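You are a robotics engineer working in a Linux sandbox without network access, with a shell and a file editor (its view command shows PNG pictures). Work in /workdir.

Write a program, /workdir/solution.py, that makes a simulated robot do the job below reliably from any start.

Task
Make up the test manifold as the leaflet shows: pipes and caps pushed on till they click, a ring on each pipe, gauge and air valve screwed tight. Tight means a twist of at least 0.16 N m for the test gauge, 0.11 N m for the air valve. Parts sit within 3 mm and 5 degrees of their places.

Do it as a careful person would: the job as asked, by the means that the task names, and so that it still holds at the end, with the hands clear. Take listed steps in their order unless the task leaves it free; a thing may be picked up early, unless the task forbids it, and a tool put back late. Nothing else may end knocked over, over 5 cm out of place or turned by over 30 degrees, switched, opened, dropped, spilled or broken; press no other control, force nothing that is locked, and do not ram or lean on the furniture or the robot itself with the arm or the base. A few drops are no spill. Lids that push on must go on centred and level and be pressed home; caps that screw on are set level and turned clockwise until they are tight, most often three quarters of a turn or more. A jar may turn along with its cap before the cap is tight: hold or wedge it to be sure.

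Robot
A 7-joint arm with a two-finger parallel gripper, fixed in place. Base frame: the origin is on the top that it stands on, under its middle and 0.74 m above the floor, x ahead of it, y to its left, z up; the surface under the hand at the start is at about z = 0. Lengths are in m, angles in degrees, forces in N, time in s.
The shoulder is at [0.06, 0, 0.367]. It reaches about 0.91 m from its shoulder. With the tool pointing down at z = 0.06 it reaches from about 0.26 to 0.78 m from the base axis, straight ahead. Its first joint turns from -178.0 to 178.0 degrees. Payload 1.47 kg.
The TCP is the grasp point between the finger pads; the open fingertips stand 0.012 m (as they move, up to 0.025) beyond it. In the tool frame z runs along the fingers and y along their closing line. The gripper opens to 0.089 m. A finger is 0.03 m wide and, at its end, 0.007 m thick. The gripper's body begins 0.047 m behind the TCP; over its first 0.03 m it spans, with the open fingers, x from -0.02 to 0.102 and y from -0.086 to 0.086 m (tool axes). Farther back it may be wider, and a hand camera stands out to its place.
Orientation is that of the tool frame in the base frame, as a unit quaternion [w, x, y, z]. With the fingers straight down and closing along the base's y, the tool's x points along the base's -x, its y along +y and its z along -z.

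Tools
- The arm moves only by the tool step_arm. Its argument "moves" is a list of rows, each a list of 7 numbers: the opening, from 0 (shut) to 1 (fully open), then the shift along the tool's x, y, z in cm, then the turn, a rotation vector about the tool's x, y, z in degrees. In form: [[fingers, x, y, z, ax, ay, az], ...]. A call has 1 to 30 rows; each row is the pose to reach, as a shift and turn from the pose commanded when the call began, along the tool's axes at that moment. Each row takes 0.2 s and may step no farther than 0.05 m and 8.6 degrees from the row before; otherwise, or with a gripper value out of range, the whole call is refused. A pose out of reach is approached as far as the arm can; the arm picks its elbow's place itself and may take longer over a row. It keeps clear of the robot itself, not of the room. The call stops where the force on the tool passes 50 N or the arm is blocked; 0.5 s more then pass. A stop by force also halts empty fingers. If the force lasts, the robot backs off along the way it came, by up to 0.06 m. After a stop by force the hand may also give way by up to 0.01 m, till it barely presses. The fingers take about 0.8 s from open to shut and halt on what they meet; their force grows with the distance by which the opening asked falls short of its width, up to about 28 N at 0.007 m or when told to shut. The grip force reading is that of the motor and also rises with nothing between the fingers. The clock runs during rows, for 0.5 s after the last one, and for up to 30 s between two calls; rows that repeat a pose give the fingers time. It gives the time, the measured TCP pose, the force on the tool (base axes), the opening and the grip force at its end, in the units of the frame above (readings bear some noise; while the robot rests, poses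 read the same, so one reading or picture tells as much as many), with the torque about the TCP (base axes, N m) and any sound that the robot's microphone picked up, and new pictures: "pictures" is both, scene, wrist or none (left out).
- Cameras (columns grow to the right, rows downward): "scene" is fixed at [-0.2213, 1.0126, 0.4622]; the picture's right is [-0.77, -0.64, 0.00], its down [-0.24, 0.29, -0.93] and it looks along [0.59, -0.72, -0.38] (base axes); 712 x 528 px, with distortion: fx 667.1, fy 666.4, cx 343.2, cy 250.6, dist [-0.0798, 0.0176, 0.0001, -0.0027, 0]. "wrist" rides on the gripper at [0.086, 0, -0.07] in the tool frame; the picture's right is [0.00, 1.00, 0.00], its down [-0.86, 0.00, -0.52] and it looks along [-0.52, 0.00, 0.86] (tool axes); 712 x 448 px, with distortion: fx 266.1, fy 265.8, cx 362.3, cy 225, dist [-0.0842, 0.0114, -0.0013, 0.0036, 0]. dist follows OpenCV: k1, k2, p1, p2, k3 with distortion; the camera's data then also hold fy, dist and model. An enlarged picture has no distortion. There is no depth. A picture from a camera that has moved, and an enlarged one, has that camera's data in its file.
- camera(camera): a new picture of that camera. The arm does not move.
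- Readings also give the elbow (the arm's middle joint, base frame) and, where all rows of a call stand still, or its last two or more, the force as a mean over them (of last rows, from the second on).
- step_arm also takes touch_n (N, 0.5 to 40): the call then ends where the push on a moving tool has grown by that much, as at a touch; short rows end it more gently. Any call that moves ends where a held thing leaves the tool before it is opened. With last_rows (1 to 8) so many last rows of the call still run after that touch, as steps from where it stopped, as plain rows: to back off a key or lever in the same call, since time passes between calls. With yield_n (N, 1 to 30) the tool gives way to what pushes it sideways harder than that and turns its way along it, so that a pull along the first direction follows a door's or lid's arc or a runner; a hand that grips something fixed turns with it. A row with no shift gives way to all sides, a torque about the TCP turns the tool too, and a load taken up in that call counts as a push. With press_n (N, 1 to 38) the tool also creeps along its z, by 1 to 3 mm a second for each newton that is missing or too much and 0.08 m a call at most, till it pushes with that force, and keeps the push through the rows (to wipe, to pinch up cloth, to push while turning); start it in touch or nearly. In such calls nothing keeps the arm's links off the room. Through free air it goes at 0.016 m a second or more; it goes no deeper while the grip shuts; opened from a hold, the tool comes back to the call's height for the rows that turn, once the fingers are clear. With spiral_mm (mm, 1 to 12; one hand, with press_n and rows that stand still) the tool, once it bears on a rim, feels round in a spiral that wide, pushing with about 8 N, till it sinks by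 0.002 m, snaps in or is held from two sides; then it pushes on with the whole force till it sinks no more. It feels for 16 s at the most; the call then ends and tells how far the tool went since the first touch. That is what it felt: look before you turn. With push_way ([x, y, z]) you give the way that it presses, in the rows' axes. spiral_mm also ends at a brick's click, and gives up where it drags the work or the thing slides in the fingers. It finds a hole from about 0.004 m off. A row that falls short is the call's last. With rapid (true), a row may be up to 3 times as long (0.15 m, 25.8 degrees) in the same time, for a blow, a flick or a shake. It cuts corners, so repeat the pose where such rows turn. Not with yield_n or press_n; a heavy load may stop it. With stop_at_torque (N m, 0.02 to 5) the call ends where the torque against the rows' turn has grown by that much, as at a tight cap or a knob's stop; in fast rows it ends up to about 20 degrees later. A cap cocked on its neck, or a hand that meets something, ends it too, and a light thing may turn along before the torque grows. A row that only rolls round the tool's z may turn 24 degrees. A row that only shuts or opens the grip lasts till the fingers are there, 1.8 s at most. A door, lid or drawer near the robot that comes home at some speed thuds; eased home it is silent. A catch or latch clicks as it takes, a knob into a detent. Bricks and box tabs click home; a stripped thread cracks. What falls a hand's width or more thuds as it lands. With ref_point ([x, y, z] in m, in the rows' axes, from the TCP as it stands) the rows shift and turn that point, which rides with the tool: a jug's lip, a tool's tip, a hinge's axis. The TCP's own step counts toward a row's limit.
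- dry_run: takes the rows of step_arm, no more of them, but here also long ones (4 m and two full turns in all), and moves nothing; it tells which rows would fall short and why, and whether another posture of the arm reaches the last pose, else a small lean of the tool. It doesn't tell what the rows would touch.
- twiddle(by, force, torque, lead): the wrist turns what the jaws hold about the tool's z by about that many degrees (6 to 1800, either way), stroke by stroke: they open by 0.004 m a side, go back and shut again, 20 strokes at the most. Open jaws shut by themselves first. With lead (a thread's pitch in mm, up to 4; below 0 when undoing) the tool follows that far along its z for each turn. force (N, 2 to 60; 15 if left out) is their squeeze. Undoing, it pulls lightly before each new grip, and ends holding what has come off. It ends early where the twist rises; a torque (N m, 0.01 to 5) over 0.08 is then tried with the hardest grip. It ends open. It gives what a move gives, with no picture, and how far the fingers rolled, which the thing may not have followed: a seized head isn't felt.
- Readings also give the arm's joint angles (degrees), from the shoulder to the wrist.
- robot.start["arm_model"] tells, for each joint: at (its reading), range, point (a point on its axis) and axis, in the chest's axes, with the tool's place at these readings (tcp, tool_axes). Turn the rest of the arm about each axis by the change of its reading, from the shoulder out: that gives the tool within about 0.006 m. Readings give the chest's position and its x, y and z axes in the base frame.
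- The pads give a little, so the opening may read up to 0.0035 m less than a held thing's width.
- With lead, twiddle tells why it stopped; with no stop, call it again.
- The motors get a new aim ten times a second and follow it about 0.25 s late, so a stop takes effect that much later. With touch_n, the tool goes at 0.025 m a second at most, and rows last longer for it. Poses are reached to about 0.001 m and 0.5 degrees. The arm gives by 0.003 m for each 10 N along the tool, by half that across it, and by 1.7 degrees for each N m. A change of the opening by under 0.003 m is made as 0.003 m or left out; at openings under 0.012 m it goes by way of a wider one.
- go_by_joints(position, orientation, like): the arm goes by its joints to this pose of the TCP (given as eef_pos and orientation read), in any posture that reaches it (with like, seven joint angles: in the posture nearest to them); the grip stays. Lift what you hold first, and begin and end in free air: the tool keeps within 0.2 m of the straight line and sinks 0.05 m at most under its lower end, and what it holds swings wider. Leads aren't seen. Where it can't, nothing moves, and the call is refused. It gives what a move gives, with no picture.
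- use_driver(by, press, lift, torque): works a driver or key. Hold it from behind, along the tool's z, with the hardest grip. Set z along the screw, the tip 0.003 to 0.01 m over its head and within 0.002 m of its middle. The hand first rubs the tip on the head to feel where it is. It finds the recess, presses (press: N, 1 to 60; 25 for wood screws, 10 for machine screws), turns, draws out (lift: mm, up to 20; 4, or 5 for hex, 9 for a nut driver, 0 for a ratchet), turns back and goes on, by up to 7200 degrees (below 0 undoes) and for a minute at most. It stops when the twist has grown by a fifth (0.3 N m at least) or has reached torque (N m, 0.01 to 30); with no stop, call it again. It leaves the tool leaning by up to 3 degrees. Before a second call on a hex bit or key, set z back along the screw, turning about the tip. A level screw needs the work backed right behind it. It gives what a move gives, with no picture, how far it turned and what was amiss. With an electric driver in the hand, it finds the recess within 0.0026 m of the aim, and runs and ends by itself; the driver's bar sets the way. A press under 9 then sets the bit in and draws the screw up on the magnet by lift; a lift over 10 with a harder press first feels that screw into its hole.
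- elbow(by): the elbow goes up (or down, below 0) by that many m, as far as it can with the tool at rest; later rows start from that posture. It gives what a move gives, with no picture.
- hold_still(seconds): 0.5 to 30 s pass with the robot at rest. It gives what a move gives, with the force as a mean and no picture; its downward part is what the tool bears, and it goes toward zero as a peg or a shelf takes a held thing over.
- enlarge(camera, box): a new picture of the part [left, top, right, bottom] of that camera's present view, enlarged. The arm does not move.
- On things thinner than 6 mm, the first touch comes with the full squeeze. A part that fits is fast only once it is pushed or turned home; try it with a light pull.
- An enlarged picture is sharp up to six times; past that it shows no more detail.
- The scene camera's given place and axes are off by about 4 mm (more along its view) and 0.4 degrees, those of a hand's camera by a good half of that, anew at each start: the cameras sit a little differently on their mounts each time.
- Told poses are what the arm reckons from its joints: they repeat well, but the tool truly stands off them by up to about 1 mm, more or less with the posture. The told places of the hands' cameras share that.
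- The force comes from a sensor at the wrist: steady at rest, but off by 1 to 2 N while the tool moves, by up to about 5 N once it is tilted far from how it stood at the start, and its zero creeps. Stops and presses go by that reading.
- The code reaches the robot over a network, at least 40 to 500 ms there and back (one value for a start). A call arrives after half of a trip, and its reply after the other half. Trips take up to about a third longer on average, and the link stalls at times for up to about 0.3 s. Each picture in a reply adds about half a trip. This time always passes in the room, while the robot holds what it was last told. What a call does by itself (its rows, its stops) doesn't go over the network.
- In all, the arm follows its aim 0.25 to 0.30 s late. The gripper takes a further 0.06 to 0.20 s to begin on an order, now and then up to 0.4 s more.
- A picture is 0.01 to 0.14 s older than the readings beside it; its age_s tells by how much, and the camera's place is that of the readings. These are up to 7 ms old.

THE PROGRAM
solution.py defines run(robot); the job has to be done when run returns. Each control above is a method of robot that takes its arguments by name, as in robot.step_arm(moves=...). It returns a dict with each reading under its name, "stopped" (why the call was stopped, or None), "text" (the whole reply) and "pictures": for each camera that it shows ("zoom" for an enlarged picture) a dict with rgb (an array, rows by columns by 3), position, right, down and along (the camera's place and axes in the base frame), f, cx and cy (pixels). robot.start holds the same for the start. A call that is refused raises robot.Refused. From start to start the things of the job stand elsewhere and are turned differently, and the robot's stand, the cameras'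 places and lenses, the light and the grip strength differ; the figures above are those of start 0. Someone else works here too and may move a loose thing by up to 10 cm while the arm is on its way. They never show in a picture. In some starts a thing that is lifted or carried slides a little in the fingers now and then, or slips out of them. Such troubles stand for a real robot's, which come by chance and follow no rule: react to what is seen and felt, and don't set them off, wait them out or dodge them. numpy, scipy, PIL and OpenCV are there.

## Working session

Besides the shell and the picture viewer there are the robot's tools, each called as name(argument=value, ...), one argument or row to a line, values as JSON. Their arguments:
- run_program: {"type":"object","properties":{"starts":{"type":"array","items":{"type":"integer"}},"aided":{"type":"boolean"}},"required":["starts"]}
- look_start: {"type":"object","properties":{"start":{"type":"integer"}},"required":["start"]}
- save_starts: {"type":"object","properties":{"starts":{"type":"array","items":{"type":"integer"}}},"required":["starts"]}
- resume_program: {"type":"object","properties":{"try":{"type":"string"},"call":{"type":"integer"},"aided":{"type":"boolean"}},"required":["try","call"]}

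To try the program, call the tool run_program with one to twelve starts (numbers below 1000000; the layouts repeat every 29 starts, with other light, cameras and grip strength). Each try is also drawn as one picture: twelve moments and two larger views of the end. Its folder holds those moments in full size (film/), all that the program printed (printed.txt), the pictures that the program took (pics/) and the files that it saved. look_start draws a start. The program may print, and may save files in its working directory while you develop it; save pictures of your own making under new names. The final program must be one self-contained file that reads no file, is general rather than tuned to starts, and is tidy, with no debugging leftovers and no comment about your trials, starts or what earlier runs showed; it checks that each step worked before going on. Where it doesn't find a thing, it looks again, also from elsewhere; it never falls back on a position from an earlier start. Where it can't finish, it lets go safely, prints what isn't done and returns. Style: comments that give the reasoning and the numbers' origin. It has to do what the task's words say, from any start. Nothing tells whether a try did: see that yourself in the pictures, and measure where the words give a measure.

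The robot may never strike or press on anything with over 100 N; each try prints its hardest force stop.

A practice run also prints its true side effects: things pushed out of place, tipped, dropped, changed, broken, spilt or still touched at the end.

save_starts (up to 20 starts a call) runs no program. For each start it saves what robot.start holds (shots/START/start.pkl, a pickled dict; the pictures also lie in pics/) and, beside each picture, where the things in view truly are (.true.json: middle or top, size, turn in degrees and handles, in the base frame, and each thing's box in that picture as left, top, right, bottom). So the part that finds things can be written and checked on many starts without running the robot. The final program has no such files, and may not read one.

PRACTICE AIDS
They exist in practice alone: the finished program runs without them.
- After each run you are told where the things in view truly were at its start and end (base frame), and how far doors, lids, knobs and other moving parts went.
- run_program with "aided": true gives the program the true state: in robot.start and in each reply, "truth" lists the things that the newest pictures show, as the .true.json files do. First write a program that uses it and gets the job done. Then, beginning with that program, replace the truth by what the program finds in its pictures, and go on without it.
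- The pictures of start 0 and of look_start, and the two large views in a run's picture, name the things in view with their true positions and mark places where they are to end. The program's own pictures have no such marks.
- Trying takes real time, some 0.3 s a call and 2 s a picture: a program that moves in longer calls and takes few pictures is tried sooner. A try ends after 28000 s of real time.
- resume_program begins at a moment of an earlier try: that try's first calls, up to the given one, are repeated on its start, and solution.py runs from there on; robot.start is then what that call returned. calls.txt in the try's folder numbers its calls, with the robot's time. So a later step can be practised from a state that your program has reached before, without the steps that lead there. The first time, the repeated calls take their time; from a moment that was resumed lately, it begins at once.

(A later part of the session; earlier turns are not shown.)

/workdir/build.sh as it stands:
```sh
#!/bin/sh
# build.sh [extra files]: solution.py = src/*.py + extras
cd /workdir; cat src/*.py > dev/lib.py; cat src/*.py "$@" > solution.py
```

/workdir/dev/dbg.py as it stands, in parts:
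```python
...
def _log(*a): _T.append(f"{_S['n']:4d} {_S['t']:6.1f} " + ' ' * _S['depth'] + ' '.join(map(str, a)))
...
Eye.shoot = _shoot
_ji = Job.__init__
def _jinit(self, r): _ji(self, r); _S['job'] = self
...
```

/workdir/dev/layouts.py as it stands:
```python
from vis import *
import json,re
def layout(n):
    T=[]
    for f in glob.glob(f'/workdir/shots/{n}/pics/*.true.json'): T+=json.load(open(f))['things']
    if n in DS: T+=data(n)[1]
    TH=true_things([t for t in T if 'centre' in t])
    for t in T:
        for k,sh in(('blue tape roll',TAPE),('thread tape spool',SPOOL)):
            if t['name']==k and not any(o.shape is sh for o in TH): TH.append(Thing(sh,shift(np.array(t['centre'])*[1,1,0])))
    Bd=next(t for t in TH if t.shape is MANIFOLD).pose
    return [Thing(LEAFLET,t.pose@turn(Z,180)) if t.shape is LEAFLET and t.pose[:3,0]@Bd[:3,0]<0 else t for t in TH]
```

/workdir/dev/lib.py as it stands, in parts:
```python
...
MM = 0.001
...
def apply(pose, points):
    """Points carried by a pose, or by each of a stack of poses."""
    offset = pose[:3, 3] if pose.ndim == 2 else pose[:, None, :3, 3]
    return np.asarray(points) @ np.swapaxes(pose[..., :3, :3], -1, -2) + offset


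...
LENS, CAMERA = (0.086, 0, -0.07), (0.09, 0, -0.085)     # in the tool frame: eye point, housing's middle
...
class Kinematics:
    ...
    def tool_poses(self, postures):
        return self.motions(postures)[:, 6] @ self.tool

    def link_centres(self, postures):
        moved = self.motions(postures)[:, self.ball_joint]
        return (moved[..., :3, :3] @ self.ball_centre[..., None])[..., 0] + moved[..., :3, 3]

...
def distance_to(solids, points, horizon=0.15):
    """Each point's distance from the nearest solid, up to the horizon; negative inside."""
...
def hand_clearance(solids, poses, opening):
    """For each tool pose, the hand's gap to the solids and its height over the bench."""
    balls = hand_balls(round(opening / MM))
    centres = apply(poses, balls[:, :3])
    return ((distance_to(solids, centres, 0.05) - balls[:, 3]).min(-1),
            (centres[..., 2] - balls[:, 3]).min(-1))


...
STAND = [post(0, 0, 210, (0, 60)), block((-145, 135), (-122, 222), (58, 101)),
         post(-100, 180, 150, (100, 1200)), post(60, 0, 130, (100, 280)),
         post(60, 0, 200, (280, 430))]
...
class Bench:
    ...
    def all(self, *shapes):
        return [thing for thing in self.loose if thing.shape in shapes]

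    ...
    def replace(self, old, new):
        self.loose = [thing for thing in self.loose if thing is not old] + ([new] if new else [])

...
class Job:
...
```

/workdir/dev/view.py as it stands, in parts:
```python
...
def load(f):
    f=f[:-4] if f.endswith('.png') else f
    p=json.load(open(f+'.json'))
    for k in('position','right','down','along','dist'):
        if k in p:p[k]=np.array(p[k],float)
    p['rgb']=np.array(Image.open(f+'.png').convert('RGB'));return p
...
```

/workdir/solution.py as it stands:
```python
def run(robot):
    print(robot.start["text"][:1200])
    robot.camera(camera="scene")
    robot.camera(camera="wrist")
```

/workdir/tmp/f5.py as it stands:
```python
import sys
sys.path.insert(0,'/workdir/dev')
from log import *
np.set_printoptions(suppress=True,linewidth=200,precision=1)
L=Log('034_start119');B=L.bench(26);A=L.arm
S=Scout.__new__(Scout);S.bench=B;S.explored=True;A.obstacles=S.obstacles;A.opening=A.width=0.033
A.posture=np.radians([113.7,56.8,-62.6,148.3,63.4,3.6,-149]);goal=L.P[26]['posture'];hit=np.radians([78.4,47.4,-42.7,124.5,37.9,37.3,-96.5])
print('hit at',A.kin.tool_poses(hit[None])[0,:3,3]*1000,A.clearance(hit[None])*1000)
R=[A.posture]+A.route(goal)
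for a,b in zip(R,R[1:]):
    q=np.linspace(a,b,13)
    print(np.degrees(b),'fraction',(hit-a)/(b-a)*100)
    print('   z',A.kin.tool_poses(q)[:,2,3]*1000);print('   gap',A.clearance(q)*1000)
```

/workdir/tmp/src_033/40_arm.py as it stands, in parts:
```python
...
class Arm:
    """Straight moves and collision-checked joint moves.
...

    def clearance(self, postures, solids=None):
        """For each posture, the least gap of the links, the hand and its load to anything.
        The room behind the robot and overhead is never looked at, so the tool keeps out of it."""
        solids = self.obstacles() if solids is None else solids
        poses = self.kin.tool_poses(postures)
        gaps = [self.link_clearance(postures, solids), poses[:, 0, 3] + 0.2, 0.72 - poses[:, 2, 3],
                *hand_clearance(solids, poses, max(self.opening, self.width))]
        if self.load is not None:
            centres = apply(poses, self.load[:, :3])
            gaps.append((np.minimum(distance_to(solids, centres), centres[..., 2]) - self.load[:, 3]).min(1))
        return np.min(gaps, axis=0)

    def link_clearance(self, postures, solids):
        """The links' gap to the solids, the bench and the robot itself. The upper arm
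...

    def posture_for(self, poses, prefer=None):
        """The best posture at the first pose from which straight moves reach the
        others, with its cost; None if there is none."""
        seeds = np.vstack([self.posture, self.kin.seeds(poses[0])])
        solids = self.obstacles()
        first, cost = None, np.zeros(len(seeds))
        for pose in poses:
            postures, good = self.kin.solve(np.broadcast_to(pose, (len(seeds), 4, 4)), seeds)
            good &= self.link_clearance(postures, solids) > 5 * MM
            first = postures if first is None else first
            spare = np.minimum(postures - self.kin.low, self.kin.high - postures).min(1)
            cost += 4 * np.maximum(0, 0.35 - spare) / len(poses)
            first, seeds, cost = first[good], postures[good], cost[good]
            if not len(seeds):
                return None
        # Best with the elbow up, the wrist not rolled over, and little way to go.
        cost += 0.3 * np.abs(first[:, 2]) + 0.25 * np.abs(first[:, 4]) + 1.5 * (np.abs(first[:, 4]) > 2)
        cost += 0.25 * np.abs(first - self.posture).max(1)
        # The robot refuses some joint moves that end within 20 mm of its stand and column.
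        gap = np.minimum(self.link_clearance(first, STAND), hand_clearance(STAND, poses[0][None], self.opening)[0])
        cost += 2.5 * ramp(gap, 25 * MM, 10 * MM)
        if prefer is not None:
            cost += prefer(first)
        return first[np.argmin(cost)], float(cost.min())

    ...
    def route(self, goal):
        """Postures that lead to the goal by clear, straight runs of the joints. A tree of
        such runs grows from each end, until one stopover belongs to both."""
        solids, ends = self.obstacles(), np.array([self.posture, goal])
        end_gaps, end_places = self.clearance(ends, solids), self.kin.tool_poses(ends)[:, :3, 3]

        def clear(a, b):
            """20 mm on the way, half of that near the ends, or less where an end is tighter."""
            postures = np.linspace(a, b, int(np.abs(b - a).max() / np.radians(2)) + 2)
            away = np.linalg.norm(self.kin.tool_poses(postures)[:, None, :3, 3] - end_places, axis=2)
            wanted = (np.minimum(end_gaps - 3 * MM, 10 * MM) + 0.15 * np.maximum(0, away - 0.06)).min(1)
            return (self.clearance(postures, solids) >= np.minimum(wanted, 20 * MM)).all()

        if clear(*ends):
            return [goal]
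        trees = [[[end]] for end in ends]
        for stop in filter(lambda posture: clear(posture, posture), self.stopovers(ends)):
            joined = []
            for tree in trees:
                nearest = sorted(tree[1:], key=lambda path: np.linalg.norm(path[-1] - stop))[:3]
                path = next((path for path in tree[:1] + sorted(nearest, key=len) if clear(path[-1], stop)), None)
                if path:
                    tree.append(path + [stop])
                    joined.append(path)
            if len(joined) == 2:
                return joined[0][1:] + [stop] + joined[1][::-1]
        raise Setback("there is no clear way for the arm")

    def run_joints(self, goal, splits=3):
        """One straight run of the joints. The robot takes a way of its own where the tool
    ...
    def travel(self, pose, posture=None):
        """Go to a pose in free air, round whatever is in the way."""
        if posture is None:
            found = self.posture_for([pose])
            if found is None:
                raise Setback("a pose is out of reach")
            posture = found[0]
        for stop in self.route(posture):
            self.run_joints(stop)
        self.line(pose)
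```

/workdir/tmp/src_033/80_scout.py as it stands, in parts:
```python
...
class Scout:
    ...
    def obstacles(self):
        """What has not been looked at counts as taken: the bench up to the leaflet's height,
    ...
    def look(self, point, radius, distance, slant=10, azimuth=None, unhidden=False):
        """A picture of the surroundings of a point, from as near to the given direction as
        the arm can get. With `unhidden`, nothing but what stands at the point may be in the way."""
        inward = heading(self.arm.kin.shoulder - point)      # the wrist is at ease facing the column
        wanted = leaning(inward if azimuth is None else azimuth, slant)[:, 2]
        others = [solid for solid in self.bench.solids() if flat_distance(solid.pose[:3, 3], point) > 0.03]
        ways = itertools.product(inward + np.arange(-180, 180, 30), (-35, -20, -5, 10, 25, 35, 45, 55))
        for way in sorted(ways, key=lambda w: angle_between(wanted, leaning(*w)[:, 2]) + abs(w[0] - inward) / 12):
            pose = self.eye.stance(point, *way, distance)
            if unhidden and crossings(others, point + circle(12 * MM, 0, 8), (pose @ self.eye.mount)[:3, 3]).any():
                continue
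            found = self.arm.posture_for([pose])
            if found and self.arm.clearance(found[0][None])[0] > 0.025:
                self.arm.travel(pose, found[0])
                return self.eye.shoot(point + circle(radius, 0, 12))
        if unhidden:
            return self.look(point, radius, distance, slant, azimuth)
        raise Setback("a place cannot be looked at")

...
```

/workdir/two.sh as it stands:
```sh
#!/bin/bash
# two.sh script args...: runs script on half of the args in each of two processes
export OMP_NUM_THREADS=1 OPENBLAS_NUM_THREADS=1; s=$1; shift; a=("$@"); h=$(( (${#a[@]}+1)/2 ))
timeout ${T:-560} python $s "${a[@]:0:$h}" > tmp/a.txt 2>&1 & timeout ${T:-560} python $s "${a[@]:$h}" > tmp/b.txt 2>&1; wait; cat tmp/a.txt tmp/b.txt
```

```bash
cd /workdir && export OMP_NUM_THREADS=1 OPENBLAS_NUM_THREADS=1 && python - <<'EOF'
def sub(p,a,b):
    s=open(p).read();assert s.count(a)==1,(p,a,s.count(a));open(p,'w').write(s.replace(a,b))
p='src/40_arm.py';s=open(p).read()
i=s.index('    def clearance(self');j=s.index('    def posture_for(')
s=s[:i]+'''    def gaps(self, postures, solids):
        """For each posture (rows), the gaps of the links, the hand and its load (columns). The tool
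        keeps out of the room behind the robot and overhead, which is never looked at, and out of
        the lowest 30 mm over the bench, where someone may have laid a part since the last look."""
        poses = self.kin.tool_poses(postures)
        beside, below = hand_clearance(solids, poses, max(self.opening, self.width))
        gaps = [self.link_gaps(postures, solids), beside, below - 0.03, poses[:, 0, 3] + 0.2, 0.72 - poses[:, 2, 3]]
        if self.load is not None:
            centres = apply(poses, self.load[:, :3])
            gaps += [(distance_to(solids, centres) - self.load[:, 3]).min(1), centres[..., 2].min(1) - 0.03]
        return np.column_stack(gaps)

    def link_gaps(self, postures, solids):
        """The links' gaps to the solids, the bench and the robot itself. The upper arm
        (the first four balls) starts inside the column and is too high to meet anything."""
        centres, radius = self.kin.link_centres(postures), self.kin.ball_radius
        room = (np.minimum(distance_to(solids, centres), centres[..., 2]) - radius)[:, 4:]
        camera = apply(self.kin.tool_poses(postures), [CAMERA])
        own = (np.linalg.norm(centres - camera, axis=2) - radius)[:, :-3].min(1) - 0.025
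        # With the upper arm twisted, the 0.4 m forearm cannot fold up all the way.
        fold = 0.4 * (np.radians((50, 167)) - np.abs(postures[:, 2:4])).max(1)
        return np.column_stack([room, own, fold])

'''+s[j:]
open(p,'w').write(s)
sub(p,"good &= self.link_clearance(postures, solids) > 5 * MM","good &= self.link_gaps(postures, solids).min(1) > 5 * MM")
sub(p,"np.minimum(self.link_clearance(first, STAND), hand","np.minimum(self.link_gaps(first, STAND).min(1), hand")
sub(p,"end_gaps, end_places = self.clearance(ends, solids),","end_gaps, end_places = self.gaps(ends, solids),")
sub(p,'''            """20 mm on the way, half of that near the ends, or less where an end is tighter."""''','''            """20 mm on the way and half of that near the ends; less only for a gap that is tighter there."""''')
sub(p,'''            wanted = (np.minimum(end_gaps - 3 * MM, 10 * MM) + 0.15 * np.maximum(0, away - 0.06)).min(1)
            return (self.clearance(postures, solids) >= np.minimum(wanted, 20 * MM)).all()''',
'''            wanted = (np.minimum(end_gaps - 3 * MM, 10 * MM) + 0.15 * np.maximum(0, away - 0.06)[..., None]).min(1)
            return (self.gaps(postures, solids) >= np.minimum(wanted, 20 * MM)).all()''')
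sub(p,'''        for stop in self.route(posture):
            self.run_joints(stop)
''','''        for stop in self.route(posture):
            # A run may end in a somewhat other posture than was asked, so the next one is checked anew.
            for leg in self.route(stop):
                self.run_joints(leg)
''')
sub('src/80_scout.py',"self.arm.clearance(found[0][None])[0] > 0.025","self.arm.gaps(found[0][None], self.obstacles()).min() > 0.025")
EOF
./build.sh; cat >> dev/vis.py <<'EOF'
Arm.clearance=lambda s,q,so=None: s.gaps(q,s.obstacles() if so is None else so).min(1)
Arm.link_clearance=lambda s,q,so: s.link_gaps(q,so).min(1)
EOF
python - <<'EOF'
p='/workdir/dev/dbg.py';s=open(p).read()
s=s.replace("_ji = Job.__init__","""_rt = Arm.route
def _route(self, goal):
    g = self.gaps(np.array([self.posture, goal]), self.obstacles())
    if g.min() < 0.003: _log('ENDGAP', [(int(e), int(c), round(g[e, c] * 1000)) for e, c in np.argwhere(g < 0.003)], np.degrees(self.posture).round(), np.degrees(goal).round())
    try: return _rt(self, goal)
    except Setback: _log('NOROUTE', np.degrees(self.posture).round(1).tolist(), np.degrees(goal).round(1).tolist(), 'pic', len(_P) - 1); raise
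Arm.route = _route
_ji = Job.__init__""")
open(p,'w').write(s)
EOF
cd dev; sed -i "s/^R=\[A.posture\]/print((A.gaps(A.posture[None],A.obstacles())*1000).round())\nR=[A.posture]/" ../tmp/f5.py; time timeout 300 python ../tmp/f5.py; awk 'length>120' ../solution.py
```

```text
hit at [432.7 198.1  26.4] [-33.6]
[[-31.  66.  81.  95.  95.  95.  95.  95. 103.  91.  84.  95. 102. 102.  88. 131.  19.  88. 669. 573.]]
[ 81.4  42.  -79.8  74.8  39.4 116.2 -27.9] fraction [ 109.4   63.6 -115.7   32.4  106.4   29.9   43.3]
   z [146.5 130.3 123.6 126.2 137.3 156.1 181.4 211.9 246.4 284.  323.7 364.7 406.3]
   gap [-30.7 -19.7  -8.8   1.9  12.5  22.8  32.9  42.7  44.   44.   44.   44.   44. ]
[15.3 36.7  0.2 81.  -0.1 94.2  0. ] fraction [   4.6 -100.7   46.4  807.2    3.9  359.  -246.1]
   z [406.3 380.9 357.1 335.  314.7 296.3 280.  265.8 253.9 244.2 237.  232.3 230.2]
   gap [44. 44. 44. 44. 44. 44. 44. 44. 44. 44. 44. 44. 44.]
real	0m1.620s
user	0m1.346s
sys	0m0.147s
```

```bash
cd /workdir && (T=1500 ./two.sh dev/dry.py 0 1 2 3 4 6 7 8 9 10 11 12 13 14 15 16 17 18 19 20 21 22 23 24 25 26 28 | cut -c1-260) > tmp/dry.txt 2>&1; cat tmp/dry.txt
```

```text
Still running in the background as job /tmp/bash_jobs.1000/d4a721f1f180 (pid 15805).
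```

```bash
cat /workdir/tmp/dry.txt
```

```text
0 65s 111 joint moves
1 73s 98 joint moves
2 81s 92 joint moves
3 73s 106 joint moves
4 51s 114 joint moves
6 68s 104 joint moves
7 51s 99 joint moves
8 38s 99 joint moves
9 87s 122 joint moves 
   slow route 13s 6 stops pick [-47. -16.  -0. 157.   0.  51.   0.] [-105.   37.   73.  150.  113.  -39. -169.] 
   slow route 20s 5 stops insert [-102.   33.   70.  149.  117.  -35. -173.] [-40. -18.  -0. 155.   0.  43.  35.]
10 60s 115 joint moves 
   slow route 2s 4 stops insert [ -46.   36.   -3.  161. -101.  -41.  -24.] [-15.  60.  56. 100.   1.  63.  27.]
11 66s 97 joint moves
12 38s 97 joint moves
13 68s 109 joint moves
14 78s 110 joint moves 
   slow route 4s 3 stops insert [ -3.   5.   2. 167. -54.  50. -10.] [-54.  20.   0. 112.  15.  90.  15.]
15 87s 92 joint moves
16 43s 92 joint moves
17 53s 101 joint moves
18 87s 101 joint moves
19 71s 98 joint moves
20 54s 92 joint moves
21 61s 102 joint moves
22 63s 110 joint moves
23 121s 138 joint moves 
   NOROUTE pick [[189.0, 166.0, 134.0], [199.0, 73.0, 92.0]] gaps [30.  6.] [ 25.  42.  49. 130. 141. -64.  24.] [ 34.   1.  -0. 166.  -8.  43.  -4.] 
   slow route 1s 4 stops pick [ 25.  42.  49. 130. 141. -64.  24.] [ -61.   25.   45.  154.   -6.   52. -157.]
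24 51s 96 joint moves
25 65s 100 joint moves
26 57s 97 joint moves
28 62s 99 joint moves 
   slow route 6s 3 stops insert [ -9.  17.  57. 153. 140. -22. -80.] [  31.   -7.   -0.  144.   -0.   43. -134.]
```

```bash
cd /workdir && ./build.sh dev/dbg.py && cp -r src tmp/src_037
```

```text
(no output)
```

run_program(
  starts=[128,129,130,131,132,133,134,135,136,137,138,139],
  aided=true,
)

```text
start 128: the program ran to its end; ended at 1439 s after 704 calls; force stops 0; side effects: none; picture: runs/037_start128/film.png
truly, at the start (base frame, m): black crimp ring middle [0.193, 0.213, 0.004], turned 38.0 degrees; black crimp ring middle [0.386, 0.218, 0.004], turned -150.0 degrees; black crimp ring middle [0.575, 0.239, 0.004], turned 127.0 degrees; black crimp ring middle [0.178, 0.288, 0.004], turned 22.0 degrees; blue pipe stub middle [0.165, 0.459, 0.061], turned 10.0 degrees; blue pipe stub middle [0.203, 0.527, 0.061], turned 10.0 degrees; red pipe stub middle [0.214, 0.468, 0.061], turned 10.0 degrees; red pipe stub middle [0.154, 0.518, 0.061], turned 10.0 degrees; push-fit cap middle [0.433, 0.207, 0.014], turned 15.0 degrees; push-fit cap middle [0.369, 0.127, 0.014], turned -23.0 degrees; push-fit cap middle [0.55, 0.156, 0.014], turned -177.0 degrees; push-fit cap middle [0.764, 0.318, 0.014], turned 121.0 degrees; test gauge middle [0.682, 0.225, 0.012], turned -174.0 degrees; air valve middle [0.833, 0.226, 0.009], turned -111.0 degrees; manifold board middle [0.43, 0.35, 0.041], turned 0.0 degrees
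truly, at the end (base frame, m): black crimp ring middle [0.546, 0.39, 0.086], turned 33.0 degrees; black crimp ring middle [0.455, 0.391, 0.086], turned 75.0 degrees; black crimp ring middle [0.5, 0.31, 0.086], turned -89.0 degrees; black crimp ring middle [0.41, 0.311, 0.086], turned -133.0 degrees; blue pipe stub middle [0.5, 0.31, 0.125], turned 9.0 degrees; blue pipe stub middle [0.41, 0.311, 0.125], turned 10.0 degrees; red pipe stub middle [0.545, 0.39, 0.125], turned 0.0 degrees; red pipe stub middle [0.455, 0.39, 0.125], turned 0.0 degrees; push-fit cap middle [0.41, 0.311, 0.159], turned 14.0 degrees; push-fit cap middle [0.455, 0.39, 0.159], turned -23.0 degrees; push-fit cap middle [0.5, 0.31, 0.159], turned -178.0 degrees; push-fit cap middle [0.545, 0.39, 0.159], turned 120.0 degrees; test gauge middle [0.365, 0.391, 0.097], turned -2.0 degrees; air valve middle [0.32, 0.311, 0.083], turned 69.0 degrees; manifold board middle [0.43, 0.351, 0.041], turned 0.0 degrees; leaflet middle [0.538, 0.615, 0.133], turned -7.0 degrees
@455 ring: the fingers did not close on the ring
@704 The manifold is made up.
calls 704 pics 110 robot 1438s cpu 185s real 1823s

start 129: the program ran to its end; ended at 1718 s after 731 calls; force stops 0; side effects: none; picture: runs/037_start129/film.png
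truly, at the start (base frame, m): black crimp ring middle [0.106, 0.368, 0.004], turned -10.0 degrees; black crimp ring middle [0.24, 0.454, 0.004], turned 46.0 degrees; black crimp ring middle [0.23, 0.514, 0.004], turned 169.0 degrees; black crimp ring middle [0.489, 0.66, 0.004], turned -6.0 degrees; blue pipe stub middle [0.387, 0.535, 0.061], turned -74.0 degrees; blue pipe stub middle [0.458, 0.504, 0.061], turned -74.0 degrees; red pipe stub middle [0.4, 0.487, 0.061], turned -74.0 degrees; red pipe stub middle [0.444, 0.552, 0.061], turned -74.0 degrees; push-fit cap middle [0.238, 0.09, 0.014], turned -155.0 degrees; push-fit cap middle [0.27, 0.03, 0.014], turned 58.0 degrees; push-fit cap middle [0.23, 0.184, 0.014], turned 136.0 degrees; push-fit cap middle [0.259, -0.065, 0.014], turned 102.0 degrees; test gauge middle [0.32, -0.194, 0.012], turned -175.0 degrees; air valve middle [0.473, 0.184, 0.009], turned 42.0 degrees; manifold board middle [0.35, 0.27, 0.041], turned -90.0 degrees; peg block middle [0.422, 0.52, 0.017], turned -74.0 degrees
truly, at the end (base frame, m): black crimp ring middle [0.39, 0.156, 0.086], turned -3.0 degrees; black crimp ring middle [0.31, 0.291, 0.086], turned 104.0 degrees; black crimp ring middle [0.31, 0.201, 0.086], turned -32.0 degrees; black crimp ring middle [0.39, 0.246, 0.086], turned -43.0 degrees; blue pipe stub middle [0.31, 0.291, 0.125], turned 90.0 degrees; blue pipe stub middle [0.31, 0.201, 0.125], turned 90.0 degrees; red pipe stub middle [0.39, 0.246, 0.125], turned 103.0 degrees; red pipe stub middle [0.39, 0.156, 0.125], turned 105.0 degrees; push-fit cap middle [0.31, 0.201, 0.159], turned 130.0 degrees; push-fit cap middle [0.39, 0.246, 0.159], turned -32.0 degrees; push-fit cap middle [0.39, 0.156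, 0.159], turned 46.0 degrees; push-fit cap middle [0.31, 0.291, 0.159], turned 11.0 degrees; test gauge middle [0.39, 0.336, 0.097], turned -90.0 degrees; air valve middle [0.31, 0.381, 0.083], turned 78.0 degrees; manifold board middle [0.35, 0.271, 0.041], turned -90.0 degrees; leaflet middle [0.624, 0.312, 0.133], turned -93.0 degrees
@727 The manifold is made up.
calls 727 pics 113 robot 1717s cpu 196s real 2006s

start 130: the program ran to its end; ended at 1369 s after 732 calls; force stops 0; side effects: none; picture: runs/037_start130/film.png
truly, at the start (base frame, m): black crimp ring middle [0.264, 0.192, 0.004], turned 132.0 degrees; black crimp ring middle [0.352, 0.133, 0.004], turned -77.0 degrees; black crimp ring middle [0.537, -0.138, 0.004], turned -66.0 degrees; black crimp ring middle [0.365, 0.058, 0.004], turned 135.0 degrees; blue pipe stub middle [0.512, 0.123, 0.061], turned -115.0 degrees; blue pipe stub middle [0.545, 0.052, 0.061], turned -115.0 degrees; red pipe stub middle [0.491, 0.078, 0.061], turned -115.0 degrees; red pipe stub middle [0.566, 0.098, 0.061], turned -115.0 degrees; push-fit cap middle [0.431, -0.248, 0.014], turned -144.0 degrees; push-fit cap middle [0.209, -0.121, 0.014], turned -158.0 degrees; push-fit cap middle [0.085, -0.152, 0.014], turned 71.0 degrees; push-fit cap middle [0.178, -0.24, 0.014], turned -49.0 degrees; test gauge middle [0.275, 0.006, 0.012], turned -68.0 degrees; air valve middle [0.364, -0.339, 0.009], turned -109.0 degrees; peg block middle [0.528, 0.088, 0.017], turned -115.0 degrees; manifold board middle [0.368, -0.127, 0.041], turned -135.0 degrees
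truly, at the end (base frame, m): black crimp ring middle [0.29, -0.149, 0.086], turned 62.0 degrees; black crimp ring middle [0.379, -0.173, 0.086], turned -8.0 degrees; black crimp ring middle [0.315, -0.238, 0.086], turned 31.0 degrees; black crimp ring middle [0.354, -0.085, 0.086], turned 165.0 degrees; blue pipe stub middle [0.354, -0.085, 0.125], turned 45.0 degrees; blue pipe stub middle [0.29, -0.149, 0.125], turned -165.0 degrees; red pipe stub middle [0.379, -0.174, 0.125], turned 45.0 degrees; red pipe stub middle [0.315, -0.237, 0.125], turned 45.0 degrees; push-fit cap middle [0.379, -0.174, 0.159], turned 81.0 degrees; push-fit cap middle [0.354, -0.085, 0.159], turned 82.0 degrees; push-fit cap middle [0.315, -0.237, 0.159], turned -20.0 degrees; push-fit cap middle [0.29, -0.149, 0.159], turned -113.0 degrees; test gauge middle [0.442, -0.11, 0.097], turned -136.0 degrees; air valve middle [0.417, -0.021, 0.083], turned -66.0 degrees; manifold board middle [0.368, -0.128, 0.041], turned -135.0 degrees; leaflet middle [0.588, -0.313, 0.133], turned -134.0 degrees
@527 cap: the fingers did not close on the cap
@730 The manifold is made up.
calls 730 pics 114 robot 1368s cpu 197s real 1779s

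start 131: the program ran to its end; ended at 1505 s after 693 calls; force stops 0; side effects: none; picture: runs/037_start131/film.png
truly, at the start (base frame, m): black crimp ring middle [0.426, 0.449, 0.004], turned 138.0 degrees; black crimp ring middle [0.226, 0.391, 0.004], turned 25.0 degrees; black crimp ring middle [0.372, 0.457, 0.004], turned -78.0 degrees; black crimp ring middle [0.459, 0.329, 0.004], turned 152.0 degrees; blue pipe stub middle [0.33, 0.379, 0.061], turned -120.0 degrees; blue pipe stub middle [0.357, 0.306, 0.061], turned -120.0 degrees; red pipe stub middle [0.305, 0.336, 0.061], turned -120.0 degrees; red pipe stub middle [0.382, 0.349, 0.061], turned -120.0 degrees; push-fit cap middle [0.282, -0.217, 0.014], turned -1.0 degrees; push-fit cap middle [0.209, -0.198, 0.014], turned -38.0 degrees; push-fit cap middle [0.338, -0.201, 0.014], turned 52.0 degrees; push-fit cap middle [0.206, -0.25, 0.014], turned -73.0 degrees; test gauge middle [0.404, -0.351, 0.012], turned 92.0 degrees; air valve middle [0.524, -0.172, 0.009], turned -8.0 degrees; manifold board middle [0.35, 0.07, 0.041], turned -90.0 degrees; leaflet middle [0.623, 0.119, 0.133], turned -84.0 degrees
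truly, at the end (base frame, m): black crimp ring middle [0.31, 0.0, 0.086], turned -149.0 degrees; black crimp ring middle [0.391, -0.045, 0.086], turned -133.0 degrees; black crimp ring middle [0.39, 0.045, 0.086], turned -85.0 degrees; black crimp ring middle [0.31, 0.09, 0.086], turned 120.0 degrees; blue pipe stub middle [0.31, 0.09, 0.125], turned 120.0 degrees; blue pipe stub middle [0.31, 0.0, 0.125], turned -75.0 degrees; red pipe stub middle [0.39, 0.045, 0.125], turned 90.0 degrees; red pipe stub middle [0.39, -0.045, 0.125], turned 90.0 degrees; push-fit cap middle [0.31, 0.0, 0.159], turned 82.0 degrees; push-fit cap middle [0.31, 0.09, 0.159], turned -84.0 degrees; push-fit cap middle [0.39, 0.045, 0.159], turned -38.0 degrees; push-fit cap middle [0.39, -0.045, 0.159], turned -163.0 degrees; test gauge middle [0.39, 0.135, 0.097], turned -89.0 degrees; air valve middle [0.31, 0.18, 0.083], turned 35.0 degrees; manifold board middle [0.35, 0.07, 0.041], turned -90.0 degrees; leaflet middle [0.623, 0.119, 0.133], turned -84.0 degrees
@453 ring: the fingers did not close on the ring
@693 The manifold is made up.
calls 693 pics 110 robot 1504s cpu 253s real 1947s

start 132: the program ran to its end; ended at 1254 s after 654 calls; force stops 0; side effects: none; picture: runs/037_start132/film.png
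truly, at the start (base frame, m): black crimp ring middle [0.223, 0.371, 0.004], turned 149.0 degrees; black crimp ring middle [0.14, 0.34, 0.004], turned -29.0 degrees; black crimp ring middle [0.306, 0.43, 0.004], turned 32.0 degrees; black crimp ring middle [0.495, 0.271, 0.004], turned -176.0 degrees; blue pipe stub middle [0.394, 0.514, 0.061], turned -111.0 degrees; blue pipe stub middle [0.432, 0.446, 0.061], turned -111.0 degrees; red pipe stub middle [0.376, 0.467, 0.061], turned -111.0 degrees; red pipe stub middle [0.45, 0.492, 0.061], turned -111.0 degrees; push-fit cap middle [0.154, 0.265, 0.014], turned -102.0 degrees; push-fit cap middle [0.236, 0.287, 0.014], turned -57.0 degrees; push-fit cap middle [0.467, 0.067, 0.014], turned 95.0 degrees; push-fit cap middle [0.424, -0.12, 0.014], turned -148.0 degrees; test gauge middle [0.296, -0.154, 0.039], turned 152.0 degrees; air valve middle [0.259, -0.06, 0.009], turned 19.0 degrees; peg block middle [0.413, 0.48, 0.017], turned -111.0 degrees; manifold board middle [0.35, 0.17, 0.041], turned -90.0 degrees
truly, at the end (base frame, m): black crimp ring middle [0.31, 0.1, 0.086], turned 136.0 degrees; black crimp ring middle [0.39, 0.145, 0.086], turned 132.0 degrees; black crimp ring middle [0.31, 0.19, 0.086], turned -43.0 degrees; black crimp ring middle [0.39, 0.055, 0.086], turned 175.0 degrees; blue pipe stub middle [0.31, 0.19, 0.125], turned 90.0 degrees; blue pipe stub middle [0.31, 0.1, 0.125], turned -135.0 degrees; red pipe stub middle [0.39, 0.145, 0.125], turned 90.0 degrees; red pipe stub middle [0.39, 0.055, 0.125], turned 90.0 degrees; push-fit cap middle [0.31, 0.19, 0.159], turned 168.0 degrees; push-fit cap middle [0.31, 0.1, 0.159], turned -146.0 degrees; push-fit cap middle [0.39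, 0.055, 0.159], turned 6.0 degrees; push-fit cap middle [0.39, 0.145, 0.159], turned 122.0 degrees; test gauge middle [0.39, 0.235, 0.097], turned -90.0 degrees; air valve middle [0.31, 0.28, 0.083], turned 31.0 degrees; manifold board middle [0.35, 0.17, 0.041], turned -90.0 degrees; leaflet middle [0.629, 0.17, 0.133], turned -90.0 degrees
@654 The manifold is made up.
calls 654 pics 103 robot 1254s cpu 153s real 1580s

start 133: the program ran to its end; ended at 1710 s after 809 calls; force stops 0; side effects: none; picture: runs/037_start133/film.png
truly, at the start (base frame, m): black crimp ring middle [0.362, 0.343, 0.004], turned -178.0 degrees; black crimp ring middle [0.308, 0.051, 0.004], turned 169.0 degrees; black crimp ring middle [0.35, -0.238, 0.004], turned 131.0 degrees; black crimp ring middle [0.378, -0.074, 0.004], turned 42.0 degrees; blue pipe stub middle [0.327, 0.127, 0.061], turned -42.0 degrees; blue pipe stub middle [0.405, 0.139, 0.061], turned -42.0 degrees; red pipe stub middle [0.365, 0.094, 0.061], turned -42.0 degrees; red pipe stub middle [0.367, 0.172, 0.061], turned -42.0 degrees; push-fit cap middle [0.6, -0.375, 0.014], turned -157.0 degrees; push-fit cap middle [0.389, -0.21, 0.014], turned 176.0 degrees; push-fit cap middle [0.552, 0.128, 0.014], turned -58.0 degrees; push-fit cap middle [0.664, -0.234, 0.014], turned 158.0 degrees; test gauge middle [0.553, -0.325, 0.012], turned 142.0 degrees; air valve middle [0.738, -0.093, 0.009], turned 26.0 degrees
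truly, at the end (base frame, m): black crimp ring middle [0.509, -0.071, 0.086], turned 118.0 degrees; black crimp ring middle [0.573, -0.134, 0.086], turned -124.0 degrees; black crimp ring middle [0.661, -0.109, 0.086], turned 152.0 degrees; black crimp ring middle [0.597, -0.046, 0.086], turned 8.0 degrees; blue pipe stub middle [0.509, -0.071, 0.125], turned 136.0 degrees; blue pipe stub middle [0.573, -0.135, 0.125], turned 135.0 degrees; red pipe stub middle [0.597, -0.046, 0.125], turned 135.0 degrees; red pipe stub middle [0.661, -0.109, 0.125], turned 136.0 degrees; push-fit cap middle [0.573, -0.135, 0.159], turned -160.0 degrees; push-fit cap middle [0.509, -0.071, 0.159], turned 133.0 degrees; push-fit cap middle [0.661, -0.109, 0.159], turned -87.0 degrees; push-fit cap middle [0.597, -0.046, 0.159], turned 114.0 degrees; test gauge middle [0.533, 0.017, 0.097], turned -45.0 degrees; air valve middle [0.445, -0.008, 0.083], turned 52.0 degrees; manifold board middle [0.551, -0.057, 0.041], turned -45.0 degrees; gauge block middle [0.799, -0.205, 0.01], turned -45.0 degrees
@54 test gauge: the part slipped out of the fingers
@189 air valve: the part slipped out of the fingers
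@561 ring: the fingers did not close on the ring
@660 cap: the part slipped out of the fingers
@808 The manifold is made up.
calls 808 pics 133 robot 1709s cpu 219s real 1990s

start 134: the program ran to its end; ended at 1392 s after 711 calls; force stops 0; side effects: none; picture: runs/037_start134/film.png
truly, at the start (base frame, m): black crimp ring middle [0.478, 0.533, 0.004], turned 101.0 degrees; black crimp ring middle [0.158, 0.232, 0.004], turned 165.0 degrees; black crimp ring middle [0.189, 0.608, 0.004], turned -107.0 degrees; black crimp ring middle [0.132, 0.371, 0.004], turned 88.0 degrees; blue pipe stub middle [0.334, 0.545, 0.061], turned -104.0 degrees; blue pipe stub middle [0.38, 0.482, 0.061], turned -104.0 degrees; red pipe stub middle [0.322, 0.497, 0.061], turned -104.0 degrees; red pipe stub middle [0.392, 0.531, 0.061], turned -104.0 degrees; push-fit cap middle [0.432, 0.258, 0.014], turned 34.0 degrees; push-fit cap middle [0.318, -0.159, 0.014], turned 129.0 degrees; push-fit cap middle [0.245, -0.061, 0.014], turned -97.0 degrees; push-fit cap middle [0.259, -0.18, 0.014], turned 127.0 degrees; test gauge middle [0.467, -0.037, 0.012], turned -32.0 degrees; air valve middle [0.392, -0.12, 0.009], turned 85.0 degrees; manifold board middle [0.3, 0.22, 0.041], turned -90.0 degrees; peg block middle [0.357, 0.514, 0.017], turned -104.0 degrees
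truly, at the end (base frame, m): black crimp ring middle [0.259, 0.15, 0.086], turned -155.0 degrees; black crimp ring middle [0.259, 0.239, 0.086], turned 60.0 degrees; black crimp ring middle [0.339, 0.195, 0.086], turned 38.0 degrees; black crimp ring middle [0.34, 0.105, 0.086], turned -168.0 degrees; blue pipe stub middle [0.258, 0.24, 0.125], turned 91.0 degrees; blue pipe stub middle [0.259, 0.15, 0.125], turned 151.0 degrees; red pipe stub middle [0.339, 0.195, 0.125], turned 91.0 degrees; red pipe stub middle [0.34, 0.105, 0.125], turned 88.0 degrees; push-fit cap middle [0.258, 0.24, 0.159], turned -56.0 degrees; push-fit cap middle [0.259, 0.15, 0.159], turned 69.0 degrees; push-fit cap middle [0.34, 0.105, 0.159], turned -157.0 degrees; push-fit cap middle [0.339, 0.195, 0.159], turned 38.0 degrees; test gauge middle [0.338, 0.285, 0.097], turned -89.0 degrees; air valve middle [0.257, 0.33, 0.083], turned 108.0 degrees; manifold board middle [0.299, 0.22, 0.041], turned -89.0 degrees; leaflet middle [0.579, 0.233, 0.133], turned -91.0 degrees
@707 The manifold is made up.
calls 707 pics 105 robot 1392s cpu 205s real 1721s

start 135: the program ran to its end; ended at 1374 s after 700 calls; force stops 0; side effects: none; picture: runs/037_start135/film.png
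truly, at the start (base frame, m): black crimp ring middle [0.352, 0.245, 0.004], turned -158.0 degrees; black crimp ring middle [0.302, 0.107, 0.004], turned -8.0 degrees; black crimp ring middle [0.259, -0.168, 0.004], turned 167.0 degrees; black crimp ring middle [0.333, -0.126, 0.004], turned 108.0 degrees; blue pipe stub middle [0.393, 0.177, 0.061], turned -57.0 degrees; blue pipe stub middle [0.47, 0.168, 0.061], turned -57.0 degrees; red pipe stub middle [0.42, 0.135, 0.061], turned -57.0 degrees; red pipe stub middle [0.443, 0.21, 0.061], turned -57.0 degrees; push-fit cap middle [0.484, -0.194, 0.014], turned 130.0 degrees; push-fit cap middle [0.766, -0.072, 0.014], turned 140.0 degrees; push-fit cap middle [0.654, -0.382, 0.014], turned 73.0 degrees; push-fit cap middle [0.677, -0.294, 0.014], turned -19.0 degrees; test gauge middle [0.685, -0.009, 0.012], turned 51.0 degrees; air valve middle [0.727, -0.347, 0.009], turned -8.0 degrees; manifold board middle [0.552, -0.057, 0.041], turned -45.0 degrees; peg block middle [0.431, 0.172, 0.017], turned -57.0 degrees
truly, at the end (base frame, m): black crimp ring middle [0.509, -0.072, 0.086], turned 153.0 degrees; black crimp ring middle [0.661, -0.11, 0.086], turned -120.0 degrees; black crimp ring middle [0.573, -0.135, 0.086], turned 108.0 degrees; black crimp ring middle [0.597, -0.047, 0.086], turned -164.0 degrees; blue pipe stub middle [0.509, -0.071, 0.125], turned 135.0 degrees; blue pipe stub middle [0.573, -0.135, 0.125], turned -165.0 degrees; red pipe stub middle [0.597, -0.046, 0.125], turned 136.0 degrees; red pipe stub middle [0.661, -0.11, 0.125], turned -135.0 degrees; push-fit cap middle [0.509, -0.071, 0.159], turned 133.0 degrees; push-fit cap middle [0.597, -0.046, 0.159], turned 96.0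 degrees; push-fit cap middle [0.661, -0.11, 0.159], turned 58.0 degrees; push-fit cap middle [0.573, -0.135, 0.159], turned -64.0 degrees; test gauge middle [0.534, 0.017, 0.097], turned -44.0 degrees; air valve middle [0.445, -0.008, 0.083], turned -172.0 degrees; manifold board middle [0.552, -0.057, 0.041], turned -45.0 degrees; gauge block middle [0.799, -0.205, 0.01], turned -45.0 degrees
@699 The manifold is made up.
calls 699 pics 107 robot 1374s cpu 183s real 1751s

start 136: the program ran to its end; ended at 1392 s after 692 calls; force stops 0; side effects: none; picture: runs/037_start136/film.png
truly, at the start (base frame, m): black crimp ring middle [0.174, 0.589, 0.004], turned 136.0 degrees; black crimp ring middle [0.132, 0.344, 0.004], turned 133.0 degrees; black crimp ring middle [0.162, 0.435, 0.004], turned -124.0 degrees; black crimp ring middle [0.444, 0.658, 0.004], turned 138.0 degrees; blue pipe stub middle [0.28, 0.616, 0.061], turned -88.0 degrees; blue pipe stub middle [0.342, 0.568, 0.061], turned -88.0 degrees; red pipe stub middle [0.282, 0.566, 0.061], turned -88.0 degrees; red pipe stub middle [0.34, 0.618, 0.061], turned -88.0 degrees; push-fit cap middle [0.412, 0.409, 0.014], turned -68.0 degrees; push-fit cap middle [0.43, 0.356, 0.014], turned -120.0 degrees; push-fit cap middle [0.496, -0.038, 0.014], turned -14.0 degrees; push-fit cap middle [0.468, 0.101, 0.014], turned 51.0 degrees; test gauge middle [0.277, -0.082, 0.012], turned 6.0 degrees; air valve middle [0.199, 0.108, 0.009], turned 82.0 degrees; gauge block middle [0.37, 0.04, 0.01], turned -90.0 degrees; thread tape spool middle [0.6, -0.1, 0.008], turned -90.0 degrees
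truly, at the end (base frame, m): black crimp ring middle [0.261, 0.249, 0.086], turned 166.0 degrees; black crimp ring middle [0.341, 0.204, 0.086], turned -27.0 degrees; black crimp ring middle [0.341, 0.294, 0.086], turned -65.0 degrees; black crimp ring middle [0.261, 0.339, 0.086], turned -120.0 degrees; blue pipe stub middle [0.261, 0.338, 0.125], turned 91.0 degrees; blue pipe stub middle [0.261, 0.248, 0.125], turned 90.0 degrees; red pipe stub middle [0.341, 0.294, 0.125], turned 91.0 degrees; red pipe stub middle [0.341, 0.204, 0.125], turned 90.0 degrees; push-fit cap middle [0.341, 0.204, 0.159], turned -159.0 degrees; push-fit cap middle [0.261, 0.248, 0.159], turned 166.0 degrees; push-fit cap middle [0.261, 0.338, 0.159], turned -103.0 degrees; push-fit cap middle [0.341, 0.294, 0.159], turned -41.0 degrees; test gauge middle [0.34, 0.384, 0.097], turned -90.0 degrees; air valve middle [0.26, 0.428, 0.083], turned 110.0 degrees; manifold board middle [0.301, 0.319, 0.041], turned -90.0 degrees; leaflet middle [0.577, 0.373, 0.133], turned -91.0 degrees
@47 test gauge: the hand was stopped on its way down to the test gauge
@692 The manifold is made up.
calls 692 pics 110 robot 1392s cpu 188s real 1802s

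start 137: the program ran to its end; ended at 1620 s after 743 calls; force stops 0; side effects: none; picture: runs/037_start137/film.png
truly, at the start (base frame, m): black crimp ring middle [0.09, 0.57, 0.004], turned -46.0 degrees; black crimp ring middle [0.178, 0.663, 0.004], turned 119.0 degrees; black crimp ring middle [0.193, 0.325, 0.004], turned 35.0 degrees; black crimp ring middle [0.458, 0.412, 0.004], turned -163.0 degrees; blue pipe stub middle [0.371, 0.665, 0.061], turned -98.0 degrees; blue pipe stub middle [0.424, 0.608, 0.061], turned -98.0 degrees; red pipe stub middle [0.364, 0.616, 0.061], turned -98.0 degrees; red pipe stub middle [0.43, 0.657, 0.061], turned -98.0 degrees; push-fit cap middle [0.096, 0.26, 0.014], turned 53.0 degrees; push-fit cap middle [0.376, -0.024, 0.014], turned 146.0 degrees; push-fit cap middle [0.166, 0.16, 0.014], turned 53.0 degrees; push-fit cap middle [0.229, 0.217, 0.014], turned -92.0 degrees; test gauge middle [0.358, 0.059, 0.012], turned -147.0 degrees; air valve middle [0.236, 0.096, 0.009], turned 91.0 degrees; gauge block middle [0.42, 0.09, 0.01], turned -90.0 degrees; leaflet middle [0.611, 0.248, 0.133], turned -89.0 degrees
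truly, at the end (base frame, m): black crimp ring middle [0.31, 0.39, 0.086], turned -28.0 degrees; black crimp ring middle [0.31, 0.3, 0.086], turned 73.0 degrees; black crimp ring middle [0.39, 0.255, 0.086], turned -4.0 degrees; black crimp ring middle [0.39, 0.345, 0.086], turned 151.0 degrees; blue pipe stub middle [0.31, 0.39, 0.125], turned 90.0 degrees; blue pipe stub middle [0.31, 0.3, 0.125], turned 90.0 degrees; red pipe stub middle [0.39, 0.345, 0.125], turned 90.0 degrees; red pipe stub middle [0.39, 0.255, 0.125], turned 90.0 degrees; push-fit cap middle [0.39, 0.255, 0.159], turned -37.0 degrees; push-fit cap middle [0.39, 0.345, 0.159], turned 59.0 degrees; push-fit cap middle [0.31, 0.3, 0.159], turned -21.0 degrees; push-fit cap middle [0.31, 0.39, 0.159], turned 179.0 degrees; test gauge middle [0.39, 0.435, 0.097], turned -90.0 degrees; air valve middle [0.31, 0.48, 0.083], turned 150.0 degrees; manifold board middle [0.35, 0.37, 0.041], turned -90.0 degrees; leaflet middle [0.611, 0.248, 0.133], turned -89.0 degrees
@49 test gauge: the part slipped out of the fingers
@100 test gauge: the part slipped out of the fingers
@742 The manifold is made up.
calls 742 pics 119 robot 1619s cpu 392s real 2081s

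start 138: the program ran to its end; ended at 1325 s after 680 calls; force stops 0; side effects: none; picture: runs/037_start138/film.png
truly, at the start (base frame, m): black crimp ring middle [0.058, 0.611, 0.004], turned 112.0 degrees; black crimp ring middle [0.226, 0.423, 0.004], turned 160.0 degrees; black crimp ring middle [0.22, 0.369, 0.004], turned 43.0 degrees; black crimp ring middle [0.038, 0.453, 0.004], turned -70.0 degrees; blue pipe stub middle [0.284, 0.625, 0.061], turned -66.0 degrees; blue pipe stub middle [0.359, 0.604, 0.061], turned -66.0 degrees; red pipe stub middle [0.305, 0.58, 0.061], turned -66.0 degrees; red pipe stub middle [0.339, 0.65, 0.061], turned -66.0 degrees; push-fit cap middle [0.523, 0.057, 0.014], turned -156.0 degrees; push-fit cap middle [0.467, 0.196, 0.014], turned -160.0 degrees; push-fit cap middle [0.246, 0.043, 0.014], turned 131.0 degrees; push-fit cap middle [0.499, 0.12, 0.014], turned -169.0 degrees; test gauge middle [0.458, -0.084, 0.012], turned -141.0 degrees; air valve middle [0.216, 0.147, 0.009], turned 146.0 degrees
truly, at the end (base frame, m): black crimp ring middle [0.39, 0.296, 0.086], turned -152.0 degrees; black crimp ring middle [0.39, 0.206, 0.086], turned 161.0 degrees; black crimp ring middle [0.31, 0.25, 0.086], turned 48.0 degrees; black crimp ring middle [0.31, 0.34, 0.086], turned -135.0 degrees; blue pipe stub middle [0.31, 0.34, 0.125], turned 90.0 degrees; blue pipe stub middle [0.31, 0.25, 0.125], turned 90.0 degrees; red pipe stub middle [0.39, 0.296, 0.125], turned 105.0 degrees; red pipe stub middle [0.39, 0.206, 0.125], turned 90.0 degrees; push-fit cap middle [0.31, 0.25, 0.159], turned 115.0 degrees; push-fit cap middle [0.39, 0.296, 0.159], turned -130.0 degrees; push-fit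 cap middle [0.39, 0.206, 0.159], turned 40.0 degrees; push-fit cap middle [0.31, 0.34, 0.159], turned 102.0 degrees; test gauge middle [0.389, 0.386, 0.097], turned -89.0 degrees; air valve middle [0.309, 0.43, 0.083], turned 79.0 degrees; manifold board middle [0.35, 0.32, 0.041], turned -90.0 degrees; leaflet middle [0.634, 0.303, 0.133], turned -91.0 degrees
@677 The manifold is made up.
calls 677 pics 107 robot 1325s cpu 160s real 1645s

start 139: the program ran to its end; ended at 1402 s after 730 calls; force stops 0; side effects: none; picture: runs/037_start139/film.png
truly, at the start (base frame, m): black crimp ring middle [0.193, 0.47, 0.004], turned -151.0 degrees; black crimp ring middle [0.493, 0.558, 0.004], turned -18.0 degrees; black crimp ring middle [0.175, 0.048, 0.004], turned -89.0 degrees; black crimp ring middle [0.481, 0.178, 0.004], turned -57.0 degrees; blue pipe stub middle [0.303, 0.432, 0.061], turned -91.0 degrees; blue pipe stub middle [0.362, 0.381, 0.061], turned -91.0 degrees; red pipe stub middle [0.302, 0.382, 0.061], turned -91.0 degrees; red pipe stub middle [0.363, 0.431, 0.061], turned -91.0 degrees; push-fit cap middle [0.124, 0.25, 0.014], turned -102.0 degrees; push-fit cap middle [0.294, -0.036, 0.014], turned -53.0 degrees; push-fit cap middle [0.233, 0.168, 0.014], turned 179.0 degrees; push-fit cap middle [0.476, 0.082, 0.014], turned -156.0 degrees; test gauge middle [0.472, 0.273, 0.012], turned -37.0 degrees; air valve middle [0.368, -0.213, 0.009], turned -57.0 degrees; peg block middle [0.333, 0.406, 0.017], turned -91.0 degrees
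truly, at the end (base frame, m): black crimp ring middle [0.31, 0.099, 0.086], turned -90.0 degrees; black crimp ring middle [0.39, 0.055, 0.086], turned 37.0 degrees; black crimp ring middle [0.391, 0.144, 0.086], turned 123.0 degrees; black crimp ring middle [0.31, 0.19, 0.086], turned 11.0 degrees; blue pipe stub middle [0.31, 0.19, 0.125], turned 90.0 degrees; blue pipe stub middle [0.31, 0.1, 0.125], turned 120.0 degrees; red pipe stub middle [0.39, 0.145, 0.125], turned 90.0 degrees; red pipe stub middle [0.39, 0.055, 0.125], turned 90.0 degrees; push-fit cap middle [0.31, 0.19, 0.159], turned 167.0 degrees; push-fit cap middle [0.39, 0.055, 0.159], turned -67.0 degrees; push-fit cap middle [0.39, 0.145, 0.159], turned 89.0 degrees; push-fit cap middle [0.31, 0.1, 0.159], turned 175.0 degrees; test gauge middle [0.391, 0.235, 0.097], turned -89.0 degrees; air valve middle [0.311, 0.28, 0.083], turned -25.0 degrees; manifold board middle [0.35, 0.17, 0.041], turned -90.0 degrees; leaflet middle [0.644, 0.216, 0.133], turned -89.0 degrees
@727 The manifold is made up.
calls 727 pics 105 robot 1402s cpu 172s real 1769s
```

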